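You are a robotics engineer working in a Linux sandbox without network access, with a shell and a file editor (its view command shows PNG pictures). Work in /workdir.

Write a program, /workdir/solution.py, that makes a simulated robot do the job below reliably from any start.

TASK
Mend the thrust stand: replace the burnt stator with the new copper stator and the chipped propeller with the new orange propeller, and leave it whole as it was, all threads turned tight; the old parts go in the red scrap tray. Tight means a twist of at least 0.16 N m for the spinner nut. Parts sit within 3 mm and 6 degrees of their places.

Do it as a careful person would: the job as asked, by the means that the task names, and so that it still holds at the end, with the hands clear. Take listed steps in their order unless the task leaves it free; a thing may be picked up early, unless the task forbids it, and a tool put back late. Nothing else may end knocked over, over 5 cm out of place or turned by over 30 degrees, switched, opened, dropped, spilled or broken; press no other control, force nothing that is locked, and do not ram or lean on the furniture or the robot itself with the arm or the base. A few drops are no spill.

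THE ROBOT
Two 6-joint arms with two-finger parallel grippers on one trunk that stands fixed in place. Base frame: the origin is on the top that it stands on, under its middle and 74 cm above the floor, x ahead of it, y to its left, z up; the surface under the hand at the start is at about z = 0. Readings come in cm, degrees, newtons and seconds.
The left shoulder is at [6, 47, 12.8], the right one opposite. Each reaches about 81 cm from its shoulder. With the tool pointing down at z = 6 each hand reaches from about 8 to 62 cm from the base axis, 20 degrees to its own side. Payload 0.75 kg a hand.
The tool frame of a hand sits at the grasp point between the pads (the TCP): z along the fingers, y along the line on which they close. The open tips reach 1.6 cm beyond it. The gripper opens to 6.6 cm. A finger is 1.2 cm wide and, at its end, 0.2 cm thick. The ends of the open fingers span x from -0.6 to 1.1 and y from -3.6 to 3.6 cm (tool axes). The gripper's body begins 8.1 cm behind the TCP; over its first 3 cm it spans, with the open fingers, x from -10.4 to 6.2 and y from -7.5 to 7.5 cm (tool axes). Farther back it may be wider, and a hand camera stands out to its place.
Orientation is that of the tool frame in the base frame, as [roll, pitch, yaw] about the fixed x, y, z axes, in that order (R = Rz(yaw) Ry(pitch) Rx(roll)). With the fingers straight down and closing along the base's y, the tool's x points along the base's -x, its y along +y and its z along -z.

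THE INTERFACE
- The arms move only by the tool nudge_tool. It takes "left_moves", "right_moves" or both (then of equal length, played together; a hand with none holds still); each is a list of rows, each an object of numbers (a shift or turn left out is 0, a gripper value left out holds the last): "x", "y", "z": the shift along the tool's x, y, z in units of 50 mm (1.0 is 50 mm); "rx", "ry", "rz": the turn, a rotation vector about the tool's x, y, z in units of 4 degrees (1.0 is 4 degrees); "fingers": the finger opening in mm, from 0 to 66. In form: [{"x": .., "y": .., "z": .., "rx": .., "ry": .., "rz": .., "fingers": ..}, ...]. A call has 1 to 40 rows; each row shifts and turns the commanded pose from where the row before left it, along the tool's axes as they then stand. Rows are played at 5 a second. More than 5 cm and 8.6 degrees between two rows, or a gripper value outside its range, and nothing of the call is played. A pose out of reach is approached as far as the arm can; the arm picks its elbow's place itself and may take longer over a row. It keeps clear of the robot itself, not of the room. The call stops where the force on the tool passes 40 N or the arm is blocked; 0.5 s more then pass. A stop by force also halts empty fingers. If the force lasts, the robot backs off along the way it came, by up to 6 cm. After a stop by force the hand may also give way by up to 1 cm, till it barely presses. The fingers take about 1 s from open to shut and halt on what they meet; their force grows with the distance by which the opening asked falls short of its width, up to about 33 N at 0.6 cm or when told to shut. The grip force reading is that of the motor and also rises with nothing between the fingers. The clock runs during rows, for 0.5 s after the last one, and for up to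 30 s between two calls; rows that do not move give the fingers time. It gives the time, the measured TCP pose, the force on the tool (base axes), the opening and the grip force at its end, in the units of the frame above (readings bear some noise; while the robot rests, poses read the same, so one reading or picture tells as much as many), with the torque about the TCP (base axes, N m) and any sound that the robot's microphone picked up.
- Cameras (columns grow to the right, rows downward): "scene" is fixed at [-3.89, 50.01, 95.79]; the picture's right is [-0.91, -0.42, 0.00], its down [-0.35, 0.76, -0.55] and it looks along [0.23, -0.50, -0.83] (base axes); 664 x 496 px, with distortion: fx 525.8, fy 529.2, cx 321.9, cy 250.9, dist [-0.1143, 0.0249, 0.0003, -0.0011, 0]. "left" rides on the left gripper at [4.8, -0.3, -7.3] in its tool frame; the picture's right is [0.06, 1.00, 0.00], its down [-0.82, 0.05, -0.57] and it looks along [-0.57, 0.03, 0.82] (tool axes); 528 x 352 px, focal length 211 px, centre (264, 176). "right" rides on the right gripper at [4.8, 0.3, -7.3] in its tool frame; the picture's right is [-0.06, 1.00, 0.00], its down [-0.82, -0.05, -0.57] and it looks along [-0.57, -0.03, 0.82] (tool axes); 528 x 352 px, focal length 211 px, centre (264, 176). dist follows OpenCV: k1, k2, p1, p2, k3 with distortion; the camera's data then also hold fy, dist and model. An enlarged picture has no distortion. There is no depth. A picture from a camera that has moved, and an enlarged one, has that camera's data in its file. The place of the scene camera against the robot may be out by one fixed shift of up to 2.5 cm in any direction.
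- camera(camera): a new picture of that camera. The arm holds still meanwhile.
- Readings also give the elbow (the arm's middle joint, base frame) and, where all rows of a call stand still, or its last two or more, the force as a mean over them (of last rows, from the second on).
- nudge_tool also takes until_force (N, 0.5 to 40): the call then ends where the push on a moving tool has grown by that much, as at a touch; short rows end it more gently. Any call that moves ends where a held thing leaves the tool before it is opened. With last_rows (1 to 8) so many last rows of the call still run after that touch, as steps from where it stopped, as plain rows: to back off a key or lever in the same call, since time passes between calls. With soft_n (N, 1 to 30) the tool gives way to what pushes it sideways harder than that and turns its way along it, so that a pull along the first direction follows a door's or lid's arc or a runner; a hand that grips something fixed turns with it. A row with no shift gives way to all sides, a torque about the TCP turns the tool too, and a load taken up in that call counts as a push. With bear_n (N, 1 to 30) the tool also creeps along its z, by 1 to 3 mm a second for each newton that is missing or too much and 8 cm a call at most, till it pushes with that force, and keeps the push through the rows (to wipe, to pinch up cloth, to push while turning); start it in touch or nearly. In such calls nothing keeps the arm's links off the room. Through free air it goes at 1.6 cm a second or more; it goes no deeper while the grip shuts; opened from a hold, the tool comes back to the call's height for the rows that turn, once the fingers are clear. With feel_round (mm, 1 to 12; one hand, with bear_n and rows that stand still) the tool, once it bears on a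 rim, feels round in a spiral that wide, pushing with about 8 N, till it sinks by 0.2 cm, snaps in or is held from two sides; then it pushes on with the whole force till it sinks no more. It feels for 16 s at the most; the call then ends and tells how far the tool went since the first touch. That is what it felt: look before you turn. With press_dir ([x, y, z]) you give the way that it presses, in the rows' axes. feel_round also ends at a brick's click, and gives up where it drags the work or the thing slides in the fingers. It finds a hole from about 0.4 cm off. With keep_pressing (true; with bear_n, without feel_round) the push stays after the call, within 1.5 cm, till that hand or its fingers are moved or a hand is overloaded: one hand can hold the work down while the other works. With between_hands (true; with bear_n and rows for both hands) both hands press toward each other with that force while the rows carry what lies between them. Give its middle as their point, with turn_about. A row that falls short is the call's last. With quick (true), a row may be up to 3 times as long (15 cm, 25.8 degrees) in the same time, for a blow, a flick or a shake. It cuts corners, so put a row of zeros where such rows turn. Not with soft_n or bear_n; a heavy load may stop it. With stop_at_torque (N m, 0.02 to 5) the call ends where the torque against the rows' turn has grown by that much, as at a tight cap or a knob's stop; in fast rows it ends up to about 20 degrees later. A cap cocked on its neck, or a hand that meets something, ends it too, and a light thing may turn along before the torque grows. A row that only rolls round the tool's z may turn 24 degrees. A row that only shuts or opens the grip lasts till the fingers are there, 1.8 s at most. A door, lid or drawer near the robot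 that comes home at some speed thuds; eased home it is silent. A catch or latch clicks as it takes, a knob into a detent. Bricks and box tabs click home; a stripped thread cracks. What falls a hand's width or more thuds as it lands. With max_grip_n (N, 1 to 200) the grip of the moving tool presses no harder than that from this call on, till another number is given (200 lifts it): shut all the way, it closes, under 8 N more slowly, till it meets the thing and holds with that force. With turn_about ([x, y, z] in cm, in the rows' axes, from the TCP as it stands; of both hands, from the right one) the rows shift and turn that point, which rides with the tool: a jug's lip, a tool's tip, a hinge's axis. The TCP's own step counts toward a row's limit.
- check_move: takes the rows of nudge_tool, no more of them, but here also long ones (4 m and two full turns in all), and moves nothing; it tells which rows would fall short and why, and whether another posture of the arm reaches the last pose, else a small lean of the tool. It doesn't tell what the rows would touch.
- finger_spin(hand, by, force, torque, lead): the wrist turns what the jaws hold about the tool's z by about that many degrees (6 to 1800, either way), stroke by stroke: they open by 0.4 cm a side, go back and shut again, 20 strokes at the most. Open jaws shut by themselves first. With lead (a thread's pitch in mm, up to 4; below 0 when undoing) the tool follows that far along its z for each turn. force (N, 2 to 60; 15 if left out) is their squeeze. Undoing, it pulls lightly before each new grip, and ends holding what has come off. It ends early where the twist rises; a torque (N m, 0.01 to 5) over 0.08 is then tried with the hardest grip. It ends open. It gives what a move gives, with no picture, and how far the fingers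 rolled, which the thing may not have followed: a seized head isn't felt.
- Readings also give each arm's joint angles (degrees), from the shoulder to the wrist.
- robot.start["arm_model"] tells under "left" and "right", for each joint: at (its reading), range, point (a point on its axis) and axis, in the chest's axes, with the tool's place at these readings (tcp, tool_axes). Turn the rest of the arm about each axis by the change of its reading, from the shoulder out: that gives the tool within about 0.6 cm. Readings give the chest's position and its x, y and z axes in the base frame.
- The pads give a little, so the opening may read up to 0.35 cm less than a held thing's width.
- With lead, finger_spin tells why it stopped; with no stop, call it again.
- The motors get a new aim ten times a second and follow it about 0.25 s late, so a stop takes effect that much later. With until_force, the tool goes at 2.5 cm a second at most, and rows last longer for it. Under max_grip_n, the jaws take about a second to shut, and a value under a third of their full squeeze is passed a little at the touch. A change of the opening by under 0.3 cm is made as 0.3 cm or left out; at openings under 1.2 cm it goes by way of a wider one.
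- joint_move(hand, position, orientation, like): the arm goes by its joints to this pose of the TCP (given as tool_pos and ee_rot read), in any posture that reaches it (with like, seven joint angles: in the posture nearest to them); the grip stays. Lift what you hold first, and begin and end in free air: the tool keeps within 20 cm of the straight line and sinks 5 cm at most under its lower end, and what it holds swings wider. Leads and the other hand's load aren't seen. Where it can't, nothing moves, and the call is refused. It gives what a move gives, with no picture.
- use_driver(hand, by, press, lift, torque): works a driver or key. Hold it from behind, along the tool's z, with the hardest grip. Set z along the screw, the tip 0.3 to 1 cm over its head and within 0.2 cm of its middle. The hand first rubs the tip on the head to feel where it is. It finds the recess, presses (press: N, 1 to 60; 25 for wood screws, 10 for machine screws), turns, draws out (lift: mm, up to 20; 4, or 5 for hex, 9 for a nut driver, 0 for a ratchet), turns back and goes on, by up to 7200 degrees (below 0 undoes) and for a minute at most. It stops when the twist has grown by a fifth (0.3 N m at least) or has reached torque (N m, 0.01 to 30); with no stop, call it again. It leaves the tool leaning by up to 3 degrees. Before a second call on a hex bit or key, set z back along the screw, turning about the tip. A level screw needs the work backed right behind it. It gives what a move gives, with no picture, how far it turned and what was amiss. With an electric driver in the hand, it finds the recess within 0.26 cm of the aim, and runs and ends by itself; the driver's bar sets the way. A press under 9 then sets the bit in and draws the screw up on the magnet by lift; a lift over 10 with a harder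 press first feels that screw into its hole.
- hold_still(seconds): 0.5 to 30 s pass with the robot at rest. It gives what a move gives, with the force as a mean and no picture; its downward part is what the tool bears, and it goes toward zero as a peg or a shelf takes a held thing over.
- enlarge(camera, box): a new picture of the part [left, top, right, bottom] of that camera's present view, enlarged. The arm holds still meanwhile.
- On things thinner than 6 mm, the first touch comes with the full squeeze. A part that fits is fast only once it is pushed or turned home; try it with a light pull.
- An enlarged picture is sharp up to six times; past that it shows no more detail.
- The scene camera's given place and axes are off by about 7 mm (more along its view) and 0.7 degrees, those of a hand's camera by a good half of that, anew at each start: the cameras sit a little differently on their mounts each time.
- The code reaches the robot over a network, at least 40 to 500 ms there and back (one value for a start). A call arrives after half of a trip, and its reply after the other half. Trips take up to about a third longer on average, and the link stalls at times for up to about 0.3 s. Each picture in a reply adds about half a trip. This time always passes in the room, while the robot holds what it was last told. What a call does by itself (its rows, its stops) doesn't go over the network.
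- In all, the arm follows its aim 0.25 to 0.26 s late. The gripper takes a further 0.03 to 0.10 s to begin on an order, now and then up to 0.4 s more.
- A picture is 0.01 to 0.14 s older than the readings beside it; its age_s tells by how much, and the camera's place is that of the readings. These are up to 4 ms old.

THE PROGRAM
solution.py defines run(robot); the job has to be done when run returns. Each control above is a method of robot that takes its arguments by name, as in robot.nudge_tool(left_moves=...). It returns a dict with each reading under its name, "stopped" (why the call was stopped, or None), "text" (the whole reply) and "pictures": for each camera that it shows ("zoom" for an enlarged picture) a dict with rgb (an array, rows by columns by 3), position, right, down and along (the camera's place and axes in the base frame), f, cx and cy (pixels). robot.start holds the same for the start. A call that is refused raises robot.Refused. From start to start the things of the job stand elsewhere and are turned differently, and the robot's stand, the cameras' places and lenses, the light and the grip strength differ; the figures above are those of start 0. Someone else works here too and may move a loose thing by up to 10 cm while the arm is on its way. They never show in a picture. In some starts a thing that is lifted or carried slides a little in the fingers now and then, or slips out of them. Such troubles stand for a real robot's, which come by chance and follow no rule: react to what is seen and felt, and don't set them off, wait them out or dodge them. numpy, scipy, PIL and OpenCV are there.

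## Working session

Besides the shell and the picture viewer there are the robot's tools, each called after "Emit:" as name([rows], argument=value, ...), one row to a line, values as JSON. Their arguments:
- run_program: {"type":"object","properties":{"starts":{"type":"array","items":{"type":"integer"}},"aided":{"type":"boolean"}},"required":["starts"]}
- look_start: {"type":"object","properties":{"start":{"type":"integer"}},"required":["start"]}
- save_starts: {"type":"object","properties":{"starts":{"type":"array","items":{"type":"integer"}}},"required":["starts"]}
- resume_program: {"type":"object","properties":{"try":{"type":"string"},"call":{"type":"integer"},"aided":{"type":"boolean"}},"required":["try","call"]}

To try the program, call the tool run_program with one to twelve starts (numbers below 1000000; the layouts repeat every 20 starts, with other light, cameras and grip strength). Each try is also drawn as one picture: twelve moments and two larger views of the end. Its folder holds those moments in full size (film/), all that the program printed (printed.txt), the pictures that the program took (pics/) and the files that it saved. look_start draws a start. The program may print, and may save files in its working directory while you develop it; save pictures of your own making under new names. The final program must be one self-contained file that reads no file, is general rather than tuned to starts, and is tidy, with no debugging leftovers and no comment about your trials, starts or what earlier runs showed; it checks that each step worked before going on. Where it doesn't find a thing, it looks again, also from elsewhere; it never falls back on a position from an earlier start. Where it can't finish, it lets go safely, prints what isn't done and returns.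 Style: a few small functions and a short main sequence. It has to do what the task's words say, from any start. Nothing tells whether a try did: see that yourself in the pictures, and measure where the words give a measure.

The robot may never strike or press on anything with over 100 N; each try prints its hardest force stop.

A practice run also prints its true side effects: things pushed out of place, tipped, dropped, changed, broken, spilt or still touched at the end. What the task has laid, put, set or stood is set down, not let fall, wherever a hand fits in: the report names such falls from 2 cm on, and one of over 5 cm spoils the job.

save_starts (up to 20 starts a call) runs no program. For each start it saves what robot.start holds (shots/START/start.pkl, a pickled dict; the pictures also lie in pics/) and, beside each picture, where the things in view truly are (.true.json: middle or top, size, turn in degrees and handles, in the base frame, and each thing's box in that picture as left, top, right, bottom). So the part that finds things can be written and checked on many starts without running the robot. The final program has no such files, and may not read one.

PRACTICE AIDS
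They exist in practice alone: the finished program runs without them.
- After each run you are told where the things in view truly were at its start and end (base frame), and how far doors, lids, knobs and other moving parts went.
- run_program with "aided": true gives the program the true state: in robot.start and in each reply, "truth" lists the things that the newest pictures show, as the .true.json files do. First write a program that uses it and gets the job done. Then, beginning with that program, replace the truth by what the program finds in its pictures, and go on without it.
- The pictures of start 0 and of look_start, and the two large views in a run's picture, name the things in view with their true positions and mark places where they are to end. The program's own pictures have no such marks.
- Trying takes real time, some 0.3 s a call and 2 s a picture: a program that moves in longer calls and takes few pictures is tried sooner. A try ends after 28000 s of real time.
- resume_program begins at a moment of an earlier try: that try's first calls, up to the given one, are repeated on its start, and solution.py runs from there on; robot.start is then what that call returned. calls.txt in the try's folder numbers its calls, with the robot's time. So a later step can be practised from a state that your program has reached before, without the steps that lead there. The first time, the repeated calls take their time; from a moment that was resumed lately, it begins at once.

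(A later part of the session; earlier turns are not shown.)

```bash
cd /workdir && cat src/a_base.py
```

```text
"""Mends the thrust stand: takes its stack apart, swaps stator and propeller, and builds it up again.

A View finds known outlines in a picture, an Arm moves a hand and learns the errors of its readings, the Bench keeps a
map of the table and chooses places and grasps, and the Job handles the parts. The main sequence is at the end.

Lengths are in cm and angles in degrees. A pose is a 4 x 4 matrix; that of a part lies in the middle of its foot.
"""
from collections import Counter
from contextlib import suppress
from dataclasses import dataclass, replace
from functools import cached_property
from itertools import islice, product
from typing import Callable

import cv2
import numpy as np
from numpy.linalg import inv, norm
from scipy.optimize import least_squares, minimize
from scipy.spatial.distance import cdist


class Failed(Exception):
    """A step cannot be done."""


class Lost(Failed):
    """A part is not where it should be."""


class Stuck(Failed):
    """A hand does not get to where it should go."""


# ---------------------------------------------------------------- geometry

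def frame(shift=(0, 0, 0), turn=(0, 0, 0)):
    T = np.eye(4)
    T[:3, :3], T[:3, 3] = cv2.Rodrigues(np.radians(np.array(turn, float)))[0], shift
    return T


def turned(yaw):
    return frame(turn=(0, 0, yaw))


def raised(T, dz):
    return frame((0, 0, dz)) @ T


def turn_of(T):
    return np.degrees(cv2.Rodrigues(np.ascontiguousarray(T[:3, :3]))[0].ravel())


def heading(v):
    return np.degrees(np.arctan2(v[1], v[0]))


def carry(T, points):
    return np.asarray(points, float) @ T[:3, :3].T + T[:3, 3]


def unit(v):
    return v / (norm(v, axis=-1, keepdims=True) + 1e-9)


def apart(A, B):
    """Distance between two poses as seen from above."""
    return norm(A[:2, 3] - B[:2, 3])


def upright(T):
    return T[2, 2] > 0.95


def angle_between(A, B):
    return norm(turn_of(A @ inv(B)))


def pose_of(position, *axes):
    u, _, vt = np.linalg.svd(np.transpose(axes))
    T = frame(position)
    T[:3, :3] = u @ vt
    return T


# ---------------------------------------------------------------- colours

def ratio(rgb, a, b):
    return np.log((rgb[..., a] + 8) / (rgb[..., b] + 8))


def blue(rgb):
    return (ratio(rgb, 2, 0) > 0.45) & (ratio(rgb, 2, 1) > 0.15)


def green(rgb):
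    return (ratio(rgb, 1, 0) > 0.25) & (ratio(rgb, 1, 2) > 0.02)


def red(rgb):
    return (ratio(rgb, 0, 1) > 0.55) & (ratio(rgb, 1, 2) < 0.3)


def orange(rgb):
    return (ratio(rgb, 0, 1) > 0.25) & (ratio(rgb, 1, 2) > 0.35)


def warm(rgb):
    return (ratio(rgb, 0, 1) > 0.18) & (ratio(rgb, 0, 1) < 1)


def copper(rgb):
    return (ratio(rgb, 0, 1) > 0.27) & (ratio(rgb, 1, 2) > 0.18)


def grey(rgb):
    return (abs(ratio(rgb, 0, 1)) < 0.3) & (abs(ratio(rgb, 1, 2)) < 0.35)


def dark(rgb):
    return grey(rgb) & (rgb.max(-1) < 110)


def morph(mask, operation, cells):
    return cv2.morphologyEx(mask.astype(np.uint8), operation, np.ones((cells, cells))) > 0


def patches(mask, least):
    """The connected patches of a mask that have at least so many pixels."""
    _, labels, stats, _ = cv2.connectedComponentsWithStats(mask.astype(np.uint8), connectivity=4)
    return mask & (stats[labels, cv2.CC_STAT_AREA] >= least)


def bell_patch(rgb):
    """Of the dark or green patches of a picture, the one that holds the most green."""
    cap, can = green(rgb), grey(rgb) & (rgb.max(-1) < 0.45 * np.percentile(rgb.max(-1), 70))
    mask = morph(morph(cap | can, cv2.MORPH_CLOSE, 5), cv2.MORPH_OPEN, 15)
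    labels = cv2.connectedComponents(mask.astype(np.uint8))[1]
    return mask & (labels == np.bincount(labels[mask & cap], minlength=1).argmax())


def even(rgb):
    smooth = cv2.GaussianBlur(np.log(rgb + 12), (0, 0), 1.0)
    return np.hypot(*np.gradient(smooth, axis=(0, 1))).max(-1) < 0.025


def table_tint(rgb):
    """The ratio of red to blue in which a camera shows the table, the yellowest of the wide and light surfaces."""
    return np.percentile(cv2.blur(ratio(rgb, 0, 2), (5, 5))[even(rgb) & grey(rgb) & (rgb.max(-1) > 80)], 80)


def bare(rgb, beige):
    """The pixels of a picture that show the empty table, whose tint is beige."""
    tint, light, smooth = cv2.blur(np.dstack([ratio(rgb, 0, 1), ratio(rgb, 1, 2)]), (5, 5)), rgb.max(-1), even(rgb)
    sure = smooth & grey(rgb) & (light > 80) & (abs(tint.sum(-1) - beige) < 0.06)
    if sure.sum() < 1000:
        return np.zeros_like(sure)
    alike = (norm(tint - np.median(tint[sure], axis=0), axis=-1) < 0.1) & (light > 0.5 * np.median(light[sure]))
    return patches(smooth & alike, 400)


# ---------------------------------------------------------------- shapes

ALL, NEAR, FAR = (-180, 180), (-70, 70), (110, 250)  # arcs of a rim, counted from the side that faces the camera
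PLATE = np.array([6.5, 10.5, 0.7])  # half width, half length and height of the stand's plate
TRAY, TRAY_FLOOR = np.array([8.5, 14.0, 3.0]), 0.4  # the same for the scrap tray, and the height of its floor
SHAFT_TOP = 14.2
SHAFT_RIMS = [(0.29, SHAFT_TOP, ALL), (0.4, 14.0, ALL)]
TUBE_TOP, THREAD_TOP, PITCH = 9.5, 14.0, 0.125
FINGER = np.array([(1.09, 0.84, 0.18), (0.79, 0.18, 1.68), (0.79, 0, 1.68), (-0.19, 0, 1.65), (-1.11, 0.25, -0.85)])


def joined(curves):
    return [np.vstack(c) for c in zip(*curves)]


def segment(a, b, n):
    a, b = np.array(a, float), np.array(b, float)
    return np.linspace(a, b, n + 2)[1:-1], np.tile(b - a, (n, 1))


def rim_outline(rims, eye):
    """Points and tangents of rims (radius, height, arc) round the z axis, for a camera at eye."""
    curves = []
    for r, z, (first, last) in rims:
        a = np.radians(heading(eye) + np.linspace(first, last, int((last - first) / 15 * (1 + r)), endpoint=False))
        curves.append((np.c_[r * np.cos(a), r * np.sin(a), z + 0 * a], np.c_[-np.sin(a), np.cos(a), 0 * a]))
    return joined(curves)


def dome_outline(eye):
    """The far contour of the spinner nut's dome."""
    t = np.sin(np.linspace(0, 1.5, 300))
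    r, z = 1.327 * (1 - t ** 1.9) ** 0.6, 1.39 + 2.01 * t
    a = np.radians(np.linspace(95, 265, 48))
    facing = np.gradient(z) * (norm(eye[:2]) * np.cos(a)[:, None] - r) - np.gradient(r) * (eye[2] - z)
    k, a = (facing > 0).argmax(1), a + np.radians(heading(eye))
    points = np.c_[r[k] * np.cos(a), r[k] * np.sin(a), z[k]]
    return points, np.gradient(points, axis=0)


def plate_outline(eye):
    corners = PLATE * [(1, 1, 1), (-1, 1, 1), (-1, -1, 1), (1, -1, 1), (1, 1, 1)]
    sides = []
    for a, b in zip(corners, corners[1:]):
        drop = [0, 0, PLATE[2] * (np.cross(b - a, eye - a)[2] < 0)]
        sides.append(segment(a - drop, b - drop, 50))
    return joined(sides)


def finger_outline(gap):
    curves = []
    for s in (-1, 1):
        p = (FINGER + [0, gap / 2, 0]) * [1, s, 1]
        curves += [segment(*(p[i], p[i + 1])[::s], 12) for i in (0, 2, 3)]
    return joined(curves)


def bored(radius, height, bore, foot=True):
    """The rims of a chamfered disc with a hole."""
    outer = [(radius, height - 0.06, ALL), (radius - 0.06, height, NEAR)]
    inner = [(bore, height - 0.06, ALL), (bore + 0.06, height, FAR)]
    return outer + inner + [(radius, 0.06, NEAR)] * foot


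@dataclass(eq=False)
class Part:
    name: str
    seat: float  # height of its foot on the stand
    height: float
    width: float  # where the fingers take it
    grip: float  # height of the fingertips over its foot
    rims: list
    colour: Callable
    face: float  # a radius at which its top shows that colour
    fold: int = 0  # how often its looks repeat in a turn; 0 if it is plain
    marks: tuple = ()  # the radii at which that shows
    blade: float = 0.0  # how far it reaches along its x
    sheen: Callable = None  # the colour of its top, if light may wash that out
    hollow: float = 0.0  # how far over its foot the hole for the shaft begins
    ledges: tuple = ()  # other heights at which its foot may come to rest on the shaft
    domed: bool = False

    def outline(self, eye):
        return joined([rim_outline(self.rims, eye)] + ([dome_outline(eye)] if self.domed else []))

    @property
    def half(self):
        """Half its extent along its x and y."""
        return np.array([max(self.blade, self.width / 2), self.width / 2])

    def spine(self, pose):
        """Points along the part as it lies at a pose."""
        return carry(pose, [(x, 0, self.height) for x in np.linspace(-self.blade, self.blade, int(self.blade) * 2 + 1)])


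NUT_RIMS = [(1.395, 1.37, (-80, 80)), (1.327, 1.39, (-80, 80)), (1.39, 0.05, NEAR)]
BELL_CAP, BELL_FOOT = [(2.585, 3.27, ALL), (2.585, 2.85, ALL)], [(2.5, 0, ALL)]
NUT = Part("spinner nut", 13.2, 3.4, 2.8, 0.45, NUT_RIMS, grey, 0.3, ledges=(THREAD_TOP,), domed=True)
WASHER = Part("red prop washer", 12.4, 0.7, 2.8, 0.2, bored(1.392, 0.7, 0.44), red, 0.9)
OLD_PROP = Part("chipped propeller", 11.3, 1.1, 2.0, 0.35, bored(0.994, 1.1, 0.44), dark, 0.75,
                fold=2, marks=(4, 5, 6, 7, 8), blade=11.4, sheen=grey)
HUB = Part("knurled drive hub", 10.1, 1.2, 2.4, 0.3, bored(1.193, 1.2, 0.44), grey, 0.8)
BELL = Part("motor bell", 6.8, 3.3, 5.2, 1.6, bored(2.585, 3.3, 0.44, False), green, 1.0,
            fold=6, marks=(1.55, 1.7, 1.85), hollow=2.9)
OLD_STATOR = Part("burnt stator", 6.6, 2.4, 4.2, 1.0, bored(1.093, 2.4, 0.745, False), dark, 1.5,
                  fold=12, ledges=(TUBE_TOP,))
NEW_PROP = replace(OLD_PROP, name="new orange propeller", colour=orange, sheen=warm)
NEW_STATOR = replace(OLD_STATOR, name="new copper stator", colour=copper, marks=(1.4, 1.55, 1.7))
FLIP = frame((0, 0, BELL.height), (180, 0, 0))  # swaps the bell's cap and its open end


def resting_bell(point, yaw, tilt):
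    """The pose of a tilted bell that has its middle over a point and reaches down to that."""
    pose = frame(point, (0, 0, yaw)) @ frame(turn=(0, tilt, 0)) @ frame((0, 0, -BELL.height / 2))
    return raised(pose, abs(pose[2, [0, 2]]) @ [BELL.width / 2, BELL.height / 2])


# ---------------------------------------------------------------- pictures

class View:
    """A picture of a hand camera, with the joint angles and the camera's pose at which it was taken."""

    def __init__(self, picture, q, pose, beige):
        self.rgb, self.q, self.pose, self.beige = picture["rgb"].astype(np.float32), q, pose, beige
        self.f, self.centre = picture["f"], np.array([picture["cx"], picture["cy"]]) - 0.5

    @cached_property
    def table(self):
        return bare(self.rgb, self.beige)

    def project(self, points, pose=None):
        d = carry(inv(self.pose if pose is None else pose), points)
        return self.centre + self.f * d[..., :2] / np.maximum(d[..., 2:], 1e-3)

    def sample(self, uv, image=None):
        uv, image = uv.astype(np.float32), self.rgb if image is None else image.astype(np.float32)
        return cv2.remap(image, uv[..., 0], uv[..., 1], cv2.INTER_LINEAR)

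    def shows(self, mask, points):
        """Whether a mask over the picture is set at these points of the room (rows by columns by 3)."""
        return self.sample(self.project(points), mask) > 0.5

    def edges(self, points, tangents, reach, test, pose):
        """The strongest edges that pass a colour test across an outline: its points, their pixels and the normals."""
        uv = self.project(points, pose)
        t = unit(self.project(points + 0.01 * tangents, pose) - uv)
        normal = np.stack([-t[:, 1], t[:, 0]], 1)
        s = np.arange(-reach - 3, reach + 3.01, 0.5)
        across = uv[:, None] + normal[:, None] * s[:, None]
        line, within = self.sample(across), self.sample(across, np.ones(self.rgb.shape[:2])) > 0.99
        inner, outer = line[:, :-12], line[:, 12:]
        slope = ((line[:, 7:-5] - line[:, 5:-7]) * unit(outer - inner)).sum(-1)
        score = slope * (test(inner, outer) & within[:, :-12] & within[:, 12:])
        i, k = np.arange(len(uv)), np.clip(score.argmax(1), 1, score.shape[1] - 2)
        a, b, c = slope[i, k - 1], slope[i, k], slope[i, k + 1]
        ok = (score[i, k] > 8) & (b >= a) & (b >= c)
        found = uv + normal * (s[k + 6] + 0.25 * (a - c) / np.minimum(a - 2 * b + c, -1e-6))[:, None]
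        return points[ok], found[ok], normal[ok]

    def misfit(self, edges, pose):
        points, found, normal = edges
        return ((self.project(points, pose) - found) * normal).sum(1)

    def fit_camera(self, pose, outline, test, spread):
        """The camera's pose that lays an outline on the picture's edges, and those edges (None if too few fit)."""
        x = np.zeros(6)
        moved = lambda x: pose @ frame(x[:3], x[3:])
        for reach in (40, 25, 12, 6, 3, 2):
            edges = self.edges(*outline(moved(x)[:3, 3]), reach, test, moved(x))
            misfit = lambda x: np.r_[self.misfit(edges, moved(x)), 0.5 * x / spread]
            x = least_squares(misfit, x, loss="cauchy", f_scale=reach / 4).x
        fits = len(edges[0]) >= 45 and np.median(abs(self.misfit(edges, moved(x)))) < 0.5
        return moved(x), edges if fits else None

    def edge_field(self, sigma):
        """The edges' directions as doubled angles, each weighted by how much it stands out from its surroundings."""
        gy, gx = np.gradient(cv2.GaussianBlur(self.rgb, (0, 0), sigma) * sigma, axis=(0, 1))
        xx, yy, xy = (gx * gx).sum(-1), (gy * gy).sum(-1), (gx * gy).sum(-1)
        around = xx + yy + 2 * cv2.GaussianBlur(xx + yy, (0, 0), 2 * sigma + 2) + 6
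        return (1.6 * np.dstack([xx - yy, 2 * xy]) / around[..., None]).astype(np.float32)

    def agreement(self, field, curve, pose, shifts=np.zeros((1, 3))):
        """How well an outline at a pose follows the picture's edges, for each shift of it."""
        points = carry(pose, curve[0])
        t = unit(self.project(carry(pose, curve[0] + 0.01 * unit(curve[1]))) - self.project(points))
        expected = np.c_[t[:, 1] ** 2 - t[:, 0] ** 2, -2 * t[:, 0] * t[:, 1]]
        return (self.sample(self.project(points + shifts[:, None]), field) * expected).sum(-1).mean(1)

    def locate(self, outline, pose, span, depth=0.7, tilt=0.0):
        """The pose near a guess at which an outline fits best, and a score.

        It is sought span far sideways and depth far along the line of sight; tilt is how far it may well lean."""
        pixels = self.f / norm(pose[:3, 3] - self.pose[:3, 3])
        for step in (max(0.08 if depth else 0.03, span / 20), 0.025):
            curve = outline(carry(inv(pose), self.pose[:3, 3]))
            middle = frame(curve[0].mean(0))
            axes = np.array([pose[:3, 0], pose[:3, 1], 3 * (depth > 0) * unit((pose @ middle - self.pose)[:3, 3])])
            field, across = self.edge_field(max(0.7, 0.45 * step * pixels)), np.arange(-span, span + 0.01, step)
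            shifts = np.array(list(product(across, across, np.arange(-depth / 3, depth / 3 + 0.01, step)))) @ axes
            pose = frame(shifts[self.agreement(field, curve, pose, shifts).argmax()]) @ pose
            span, depth = 2 * step, min(depth, 0.45)
        moved = lambda x: frame(0.02 * x[:3] @ axes) @ pose @ middle @ frame(turn=(*x[3:] * tilt, 0)) @ inv(middle)
        cost = lambda x: 0.002 * x[3:] @ x[3:] - self.agreement(field, curve, moved(x))[0]
        options = dict(initial_simplex=np.eye(6, 5, -1), xatol=0.05)
        best = minimize(cost, np.zeros(5), method="Nelder-Mead", options=options)
        return moved(best.x), -best.fun

    def hull_misfit(self, pixels, points):
        """By how many cm the convex outline of points of the room misses that of some pixels, all round."""
        ways = np.array([np.cos(np.radians(np.arange(0, 360, 10))), np.sin(np.radians(np.arange(0, 360, 10)))])
        miss = (self.project(points) @ ways).max(0) - (pixels @ ways).max(0)
        return miss * norm(points[0] - self.pose[:3, 3]) / self.f

    def circles(self, colour, pose, radii, z):
        """Where circles round a pose show a colour: the share of the radii, for each degree."""
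        a = np.radians(np.arange(360))
        points = np.array([np.c_[r * np.cos(a), r * np.sin(a), z + 0 * a] for r in radii])
        return self.shows(colour(self.rgb), carry(pose, points)).mean(0)

    def twist(self, part, pose):
        """By how much a part is turned against a pose, as far as its looks tell."""
        angles = np.radians(np.arange(360))
        share = self.circles(part.colour, pose, part.marks, part.height - (0.55 if part.blade else 0.05))
        share *= np.cos(angles) ** 2 if part.blade else 1  # the fingers stand beside the blades
        return np.angle(share @ np.exp(1j * part.fold * angles), deg=True) / part.fold

    def recognise(self, part, pose, span, depth, tilt, least):
        """The pose of a part near a guess; None if its shape scores too low or its colour does not bear it out."""
        pose, score = self.locate(part.outline, pose, span, depth, tilt)
        coloured = self.circles(part.sheen or part.colour, pose, [part.face], part.height - 0.05).mean()
        return pose if score > least and coloured > 0.25 else None

    def fit_bell(self, mask, rims, point, leeway, tilts):
        """The bell's pose at which the convex outline of some of its rims fits a mask, and how badly it does.

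        It is sought near these tilts and over a point that is as high as its lowest one, give or take the leeway."""
        if not mask.any():
            return None, np.inf
        pixels, points = cv2.convexHull(cv2.findNonZero(mask.astype(np.uint8)))[:, 0], rim_outline(rims, np.ones(3))[0]
        posed = lambda x: resting_bell(point + x[:3], *x[3:])
        misfit = lambda x: np.r_[20 * self.hull_misfit(pixels, carry(posed(x), points)), 5 * x[:3]]
        greens = lambda x, z: self.circles(green, posed(x), [2.45], z).mean()
        bounds = [-2.5, -2.5, -leeway, -90, min(tilts) - 30], [2.5, 2.5, leeway, 450, max(tilts) + 30]
        fits = [least_squares(misfit, [0, 0, 0, yaw, tilt], bounds=bounds, loss="soft_l1")
                for yaw, tilt in product(range(0, 360, 60), tilts)]
        best = min(fits, key=lambda fit: fit.cost - 200 * min(0.3, greens(fit.x, 3.1) - greens(fit.x, 0.1)))
        return posed(best.x), best.cost
```

```bash
cd /workdir && cat src/b_arm.py
```

```text
# ---------------------------------------------------------------- the arms

TIP = np.array([0.25, 0.0, 1.65])  # the middle between the fingertips, in the tool frame
BODY = list(product((-10.4, 6.2), (-7.5, 7.5), [-8.1]))  # the corners of the gripper's body
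PLAY = np.array([0.13, 0.9, 0.4, 0.1, 0.17, 0.1])  # how far each joint trails its command
LOW, HIGH = np.array([-170, -70, 27, -120, 15, -168]), np.array([170, 66, 168, 120, 122, 168])
UPPER_ARM, UPRIGHT = 30.6, -11.3  # its length, and the shoulder's angle at which it stands straight up
SHOULDER = 12  # how far round the shoulder its housing may be in the way
CRUISE, OVER = 18.5, 31  # heights of the fingertips on their way, and where that passes tall things
POLE = np.array([(4.5 - 0.33 * z, 0, z) for z in range(9, 60, 2)])  # the middle of the robot's trunk


def tool_at(tips, yaw, lean=0.0):
    """The tool's pose with the fingertips at a point; the camera looks along yaw and the fingers lean that way."""
    return frame(tips, (0, 0, yaw)) @ frame(turn=(0, 180 - lean, 0)) @ frame(-TIP)


def rows_for(step):
    """The rows for a step of the tool: one, or as many as the limits of a row demand."""
    n = int(max(norm(step[:3, 3]) / 4.8, norm(turn_of(step)) / 8.3)) + 1
    knots = [frame(step[:3, 3] * i / n, turn_of(step) * i / n) for i in range(n + 1)]
    steps = [inv(a) @ b for a, b in zip(knots, knots[1:])]
    return [dict(zip(("x", "y", "z", "rx", "ry", "rz"), np.r_[s[:3, 3] / 5, turn_of(s) / 4].tolist())) for s in steps]


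def stated_pose(picture):
    return pose_of(picture["position"], picture["right"], picture["down"], picture["along"])


class Arm:
    """An arm with its camera. Its poses are true ones, as far as calibrate has found the errors of the readings."""

    def __init__(self, robot, side):
        self.robot, self.side, self.sign = robot, side, 1 if side == "left" else -1
        model, chest, used = robot.start["arm_model"][side], np.array(robot.start["chest position"]), [0, 1, 3, 4, 5, 6]
        self.zero, self.points = np.array(model["at"])[used], np.array(model["point"])[used] + chest
        self.axes, self.shoulder = unit(np.array(model["axis"])[used]), self.points[1]
        self.home = pose_of(model["tcp"] + chest, *model["tool_axes"])
        self.bias, self.bias_equations = np.zeros(3), [np.c_[0.3 * np.eye(3), np.zeros(3)]]
        self.read(robot.start)
        self.aim, self.way = self.q, np.zeros(6)
        self.mount = self.lens = inv(self.forward(self.q)[0]) @ stated_pose(robot.start["pictures"][side])
        self.error, self.plate_views = np.zeros(15), []
        self.beige = table_tint(robot.start["pictures"][side]["rgb"].astype(np.float32))
        self.fingers_seen = 0.0  # the share of the fingers' outline that bears out the lens's pose on the hand
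        self.edge = 0.0  # how far the table is known to reach on this arm's side; a wall may stand there
        self.tall = np.empty((0, 2))  # points of the table on which tall things stand
        self.part = self.held = None  # the part in the fingers and its pose in the tool frame

    # kinematics

    def forward(self, q):
        """The tool's pose as it is read at these joint angles, and its Jacobian."""
        T, axes, points = np.eye(4), [], []
        for axis, point, angle in zip(self.axes, self.points, q - self.zero):
            axes.append(T[:3, :3] @ axis)
            points.append(carry(T, point))
            joint = frame(turn=axis * angle)
            joint[:3, 3] = point - joint[:3, :3] @ point
            T = T @ joint
        T = T @ self.home
        return T, np.vstack([np.radians(np.cross(axes, T[:3, 3] - points)).T, np.transpose(axes)])

    def inverse(self, T, q):
        for _ in range(25):
            now, J = self.forward(q)
            miss = np.r_[T[:3, 3] - now[:3, 3], turn_of(T @ inv(now))]
            if abs(miss).max() < 1e-3:
                return (q + 180) % 360 - 180
            step = np.linalg.solve(J.T @ J + 1e-5 * np.eye(6), J.T @ miss)
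            q = q + step / max(1, abs(step[:5]).max() / 20)
        return None

    def swing(self, T):
        """Maps the fixed shift between the readings of the tool and of its camera to its effect at a pose."""
        return np.eye(3) - T[:3, :3] @ self.home[:3, :3].T

    def read(self, reply):
        roll, pitch, yaw = reply[self.side + "_ee_rot"]
        T = frame(reply[self.side + "_tool_pos"], (0, 0, yaw)) @ frame(turn=(0, pitch, 0)) @ frame(turn=(roll, 0, 0))
        joints = np.delete(reply[self.side + "_joint angles"], 2)
        q = self.inverse(frame(self.swing(T) @ self.bias) @ T, joints)
        self.q, self.gap, self.reply = joints if q is None else q, reply[self.side + "_finger_gap"], reply

    def camera_at(self, q, error=None):
        """The camera's true pose; the error holds offsets of the joints, the arm's foot and the camera's mount."""
        e = self.error if error is None else error
        return frame(e[6:9]) @ self.forward(q + e[:6])[0] @ self.lens @ frame(e[9:12], e[12:])

    def pose(self, q=None):
        return self.camera_at(self.q if q is None else q) @ inv(self.lens)

    def load(self):
        """The pose of the part in the fingers."""
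        return self.pose() @ self.held

    def joints_for(self, T, near=None):
        e = self.error
        if near is None:
            out, yaw = heading(T[:3, 3] - self.shoulder), heading([T[1, 1] - T[0, 0], -T[0, 1] - T[1, 0]])
            near = np.array([-self.sign * out, 15, 80, 0, 85, self.sign * (yaw - out)])
        q = self.inverse(frame(-e[6:9]) @ T @ self.lens @ inv(self.lens @ frame(e[9:12], e[12:])), near)
        return None if q is None else q - e[:6]

    def farthest_back(self, swivel):
        """The least angle of the shoulder at which the elbow keeps off a wall at the table's edge."""
        room = max(3.5, self.edge - abs(self.shoulder[1]) - 7)
        return UPRIGHT - np.degrees(np.arcsin(room / max(room, UPPER_ARM * np.sin(np.radians(swivel)))))

    def reach(self, T, swinging=False):
        """The joint angles for a pose, or None if it is out of reach; if swinging, the elbow needs room all round."""
        q = self.joints_for(T) if norm(carry(T, (0, 0, -20)) - self.shoulder) < 63 else None
        if q is None or (q < LOW).any() or (q > HIGH).any():
            return None
        return q if q[1] > self.farthest_back(90 if swinging else q[0]) else None

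    def easiest(self, poses):
        """Of some poses, the one within reach that points across to the other arm and turns the last joint little."""
        strain = lambda T, q: np.inf if q is None else abs(q[5]) + 500 * self.sign * T[1, 2]
        return min(poses, key=lambda T: strain(T, self.reach(T)))

    def gate(self, T, within=np.inf, height=CRUISE):
        """A pose lifted for travelling, and drawn in, pushed out or set more upright as the reach demands."""
        tips, tilt = carry(T, TIP), np.degrees(np.cross(T[:3, 2], (0, 0, -1)))
        back, lifted = (self.shoulder - tips) * [1, 1, 0], np.maximum(tips, [-np.inf, -np.inf, height])
        wanted = max(0, norm(back) - within)
        ways = product(range(-24, int(norm(back)) - 8), (0, 0.3, 0.6, 1))
        ways = sorted(ways, key=lambda way: abs(way[0] - wanted) + 40 * way[1])
        gates = (frame(lifted + d * unit(back), share * tilt) @ frame(-tips) @ T for d, share in ways)
        return next((gate for gate in gates if self.reach(gate, swinging=True) is not None), frame(lifted - tips) @ T)

    def path_to(self, T, step):
        """Joint angles along the way to a pose, which curves round the shoulder."""
        start, end = self.pose(), self.joints_for(T)
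        if end is None:
            raise Stuck("the %s hand cannot reach its goal" % self.side)
        n = int(max(norm(T[:3, 3] - start[:3, 3]) / step, abs(end - self.q).max() / 5, angle_between(T, start) / 5)) + 1
        a, b = (complex(*(P[:3, 3] - self.shoulder)[:2]) for P in (start, T))
        path = []
        for s in np.arange(1, n + 1) / n:
            q, out = self.q + s * (end - self.q), a * (b / a) ** s
            between = self.pose(q)
            between[:3, 3] = *(self.shoulder[:2] + [out.real, out.imag]), start[2, 3] + s * (T[2, 3] - start[2, 3])
            exact = self.joints_for(between, q)
            q = q if exact is None else np.clip(exact, LOW - 4, HIGH + 3)
            path.append(np.r_[q[0], max(q[1], self.farthest_back(q[0]) - 1), q[2:]])
        return path

    # motion

    def nudge(self, rows, **options):
        """Plays rows and tells whether they ran to their end."""
        for first in range(0, len(rows), 40):
            self.read(self.robot.nudge_tool(**{self.side + "_moves": rows[first:first + 40]}, **options))
            halted = self.reply["stopped"] or "out of reach" in self.reply["text"]
            if halted:
                self.aim, self.way = self.q, np.zeros(6)
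                break
        if self.part and self.gap < self.part.width - 0.6:
            part, self.part = self.part, None
            raise Lost("the %s has slipped from the fingers" % part.name)
        return not halted

    def follow(self, path, free=True):
        """Leads each joint along a path by its play. Through free air, what it falls short is made up next time."""
        rows, last = [], self.q
        for q in path:
            moved = abs(q - last) > 0.02 + PLAY / 4
            self.way, last = np.where(moved, np.sign(q - last), self.way), np.where(moved, q, last)
            aim = q + PLAY * self.way
            rows += rows_for(inv(self.forward(self.aim)[0]) @ self.forward(aim)[0])
            self.aim = aim
        done = self.nudge(rows)
        if done and free:
            self.aim = self.aim - np.clip(path[-1] - self.q, -1, 1)
        return done

    def move(self, T, step=2.0, free=True):
        return self.follow(self.path_to(T, step), free)

    def dip(self, dz, free=True):
        """Moves the tool a little up or down by the shoulder alone, while friction holds the other joints in line."""
        turn, n = np.eye(6)[1] * dz / self.forward(self.q)[1][2, 1], int(abs(dz) / 0.15) + 1
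        self.way = np.zeros(6)
        return self.follow([self.q + turn * (i + 1) / n for i in range(n)], free)

    def settle(self, T, within=0.15, sideways=0.08):
        """Comes down on a pose, then trims the height by the shoulder and what is left sideways by the wrist."""
        if (self.pose() - T)[2, 3] > 0.8:
            self.move(raised(T, 0.5), 0.5)
        going = self.move(T, 0.1)
        for _ in range(9):
            miss = carry(T, TIP) - carry(self.pose(), TIP)
            if not going or (abs(miss[2]) < within and norm(miss[:2]) < sideways and angle_between(self.pose(), T) < 2):
                break
            if norm(miss[:2]) > max(0.4, sideways) or angle_between(self.pose(), T) > 2:
                going = self.move(T, 0.2)
            elif abs(miss[2]) > within:
                going = self.dip(miss[2])
            else:
                turn = 0.8 * np.linalg.solve(self.forward(self.q)[1][:2, 3:5], miss[:2])
                going = self.follow([self.q + s * np.r_[0, 0, 0, turn, 0] for s in (0.5, 1)])
        if norm(carry(T, TIP) - carry(self.pose(), TIP)) > 1.2:
            raise Stuck("the %s hand does not get down to its goal" % self.side)

    def brushes(self, poses):
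        """Whether the fingers or their load would come close to a tall thing at any of these poses or between them."""
        points = np.vstack([TIP, (0, -4, -6), (0, 4, -6), *(self.part.spine(self.held) if self.part else [])])
        swept = np.array([carry(T, points) for T in poses])
        swept = np.linspace(swept[:-1], swept[1:], 8).reshape(-1, 3)
        return cdist(swept[swept[:, 2] < OVER - 2, :2], self.tall).min(initial=np.inf) < 4

    def go_to(self, T):
        if norm((self.pose() - T)[:3, 3]) > 0.7 or angle_between(self.pose(), T) > 3:
            if not (self.move(T) or norm((self.pose() - T)[:3, 3]) < 2.5 or self.move(T)):
                raise Stuck("the %s hand is stopped on its way" % self.side)

    def travel(self, T):
        """Goes up, across and down to a pose; near the trunk it draws in, and near tall things it keeps high."""
        if apart(self.pose(), T) > 1.5 or angle_between(self.pose(), T) > 10:
            start, end = self.gate(self.pose()), self.gate(T)
            far = apart(start, end) > 8 or angle_between(start, end) > 30
            by_trunk = norm(np.linspace(start[:2, 3], end[:2, 3], 21) - POLE[5, :2], axis=1).min() < 18
            self.go_to(start)
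            for stop in [self.gate(start, 29), self.gate(end, 29), end] if far and by_trunk else [end]:
                if far and self.brushes([self.pose(q) for q in self.path_to(stop, 2.0)]):
                    self.go_to(self.gate(self.pose(), height=OVER))
                    self.go_to(self.gate(stop, height=OVER))
                self.go_to(stop)
        self.go_to(T)

    def park(self):
        T = self.gate(tool_at((32, 38 * self.sign, 24), 0))
        if apart(self.pose(), T) > 3:
            self.travel(T)

    def roll(self, to, pace=20, **options):
        """Turns the last joint alone, by pace degrees a row, to an angle counted clockwise from its middle."""
        angle = to + self.sign * self.aim[5]
        n = int(abs(angle) / pace) + 1
        self.aim = np.r_[self.aim[:5], -self.sign * to]
        return self.nudge([{"rz": float(angle / n / 4)}] * n, **options)

    def fingers(self, gap):
        self.part = None
        rows = [{"fingers": float(np.clip(10 * gap, 0, 66))}, {}]
        if not self.nudge(rows):
            self.nudge(rows)

    def shut_on(self, part):
        """Shuts the fingers and checks that they have met something as wide as the part."""
        self.fingers(0)
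        if not -0.5 < self.gap - part.width < 0.05:
            self.fingers(part.width + 1.6)
            raise Lost("the fingers have missed the %s" % part.name)
        self.part = part

    # sight

    def look(self, points=None, margin=0.0):
        """A view of all that the camera sees, or enlarged so as to show these points with a margin round them."""
        if points is None:
            picture = self.robot.camera(camera=self.side)["pictures"][self.side]
        else:
            whole = View(self.robot.start["pictures"][self.side], self.q, self.camera_at(self.q), self.beige)
            size = np.array(whole.rgb.shape[1::-1])
            uv = np.clip(whole.project(points), 0, size)
            pad = margin * whole.f / max(3, carry(inv(whole.pose), points)[:, 2].mean())
            half = size * np.clip(((np.ptp(uv, axis=0) / 2 + pad) / size).max(), 1 / 12, 1 / 2)
            middle = np.clip((uv.min(0) + uv.max(0)) / 2, half, size - half)
            box = np.r_[middle - half, middle + half].round().astype(int).tolist()
            picture = self.robot.enlarge(camera=self.side, box=box)["pictures"]["zoom"]
        T = stated_pose(picture) @ inv(self.mount)
        self.bias_equations.append(np.c_[self.swing(T), T[:3, 3] - self.reply[self.side + "_tool_pos"]])
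        equations = np.vstack(self.bias_equations)
        self.bias = np.linalg.lstsq(equations[:, :3], equations[:, 3], rcond=None)[0]
        q = self.inverse(T, self.q)
        self.q = self.q if q is None else q
        return View(picture, self.q, self.camera_at(self.q), self.beige)

    def look_at(self, part, pose, margin):
        return self.look(carry(pose, part.outline(carry(inv(pose), self.camera_at(self.q)[:3, 3]))[0]), margin)

    def find_fingers(self):
        """Learns from the fingers' outline how the camera sits on the hand, if they stand out better than before."""
        self.fingers(4.4)
        outline, lens = finger_outline(self.gap), self.mount
        against_light = lambda inner, outer: (inner.max(-1) < 100) & (outer.max(-1) > inner.max(-1) + 35)
        for margin in (5, 1):
            view = self.look(carry(self.camera_at(self.q) @ inv(lens), outline[0]), margin)
            lens, edges = view.fit_camera(lens, lambda eye: outline, against_light, np.repeat([0.5, 0.15], 3))
        share = 0 if edges is None else len(edges[0]) / len(outline[0])
        if share > self.fingers_seen and norm((lens - self.mount)[:3, 3]) < 4 and angle_between(lens, self.mount) < 2.5:
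            self.lens, self.fingers_seen = lens, share
        self.fingers(6.6)

    def calibrate(self, view, seen, stand, loose):
        """Fits the errors of the readings to one more view of the stand's plate, which it shows near the pose seen.

        Returns the stand's pose, which is fitted along with them if loose."""
        guess, beige = inv(seen) @ view.pose, self.beige
        on_table = lambda inner, outer: (ratio(inner, 0, 2) < beige - 0.45) & (abs(ratio(outer, 0, 2) - beige) < 0.16)
        pose, edges = view.fit_camera(guess, plate_outline, on_table, np.repeat([1.0, 3.0], 3))
        if edges is None or angle_between(pose, guess) > 12:
            return stand
        self.plate_views.append((view, edges))
        swivel, foot, place = (1, 0.5, 10) if loose else (2, 2, 1e-3)
        spread = np.r_[swivel, 1, 1, 3, 3, 3, foot, foot, 1, np.repeat([0.15, 0.3, place], 3)]
        moved = lambda x: stand @ frame((*x[15:17], 0), (0, 0, x[17]))
        camera = lambda view, x: inv(moved(x)) @ self.camera_at(view.q, x[:15])
        misfit = lambda x: np.concatenate([v.misfit(e, camera(v, x)) for v, e in self.plate_views] + [x / spread])
        x = least_squares(misfit, np.r_[self.error, 0, 0, 0], loss="soft_l1", x_scale=spread, max_nfev=25).x
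        self.error = x[:15]
        return moved(x)
```

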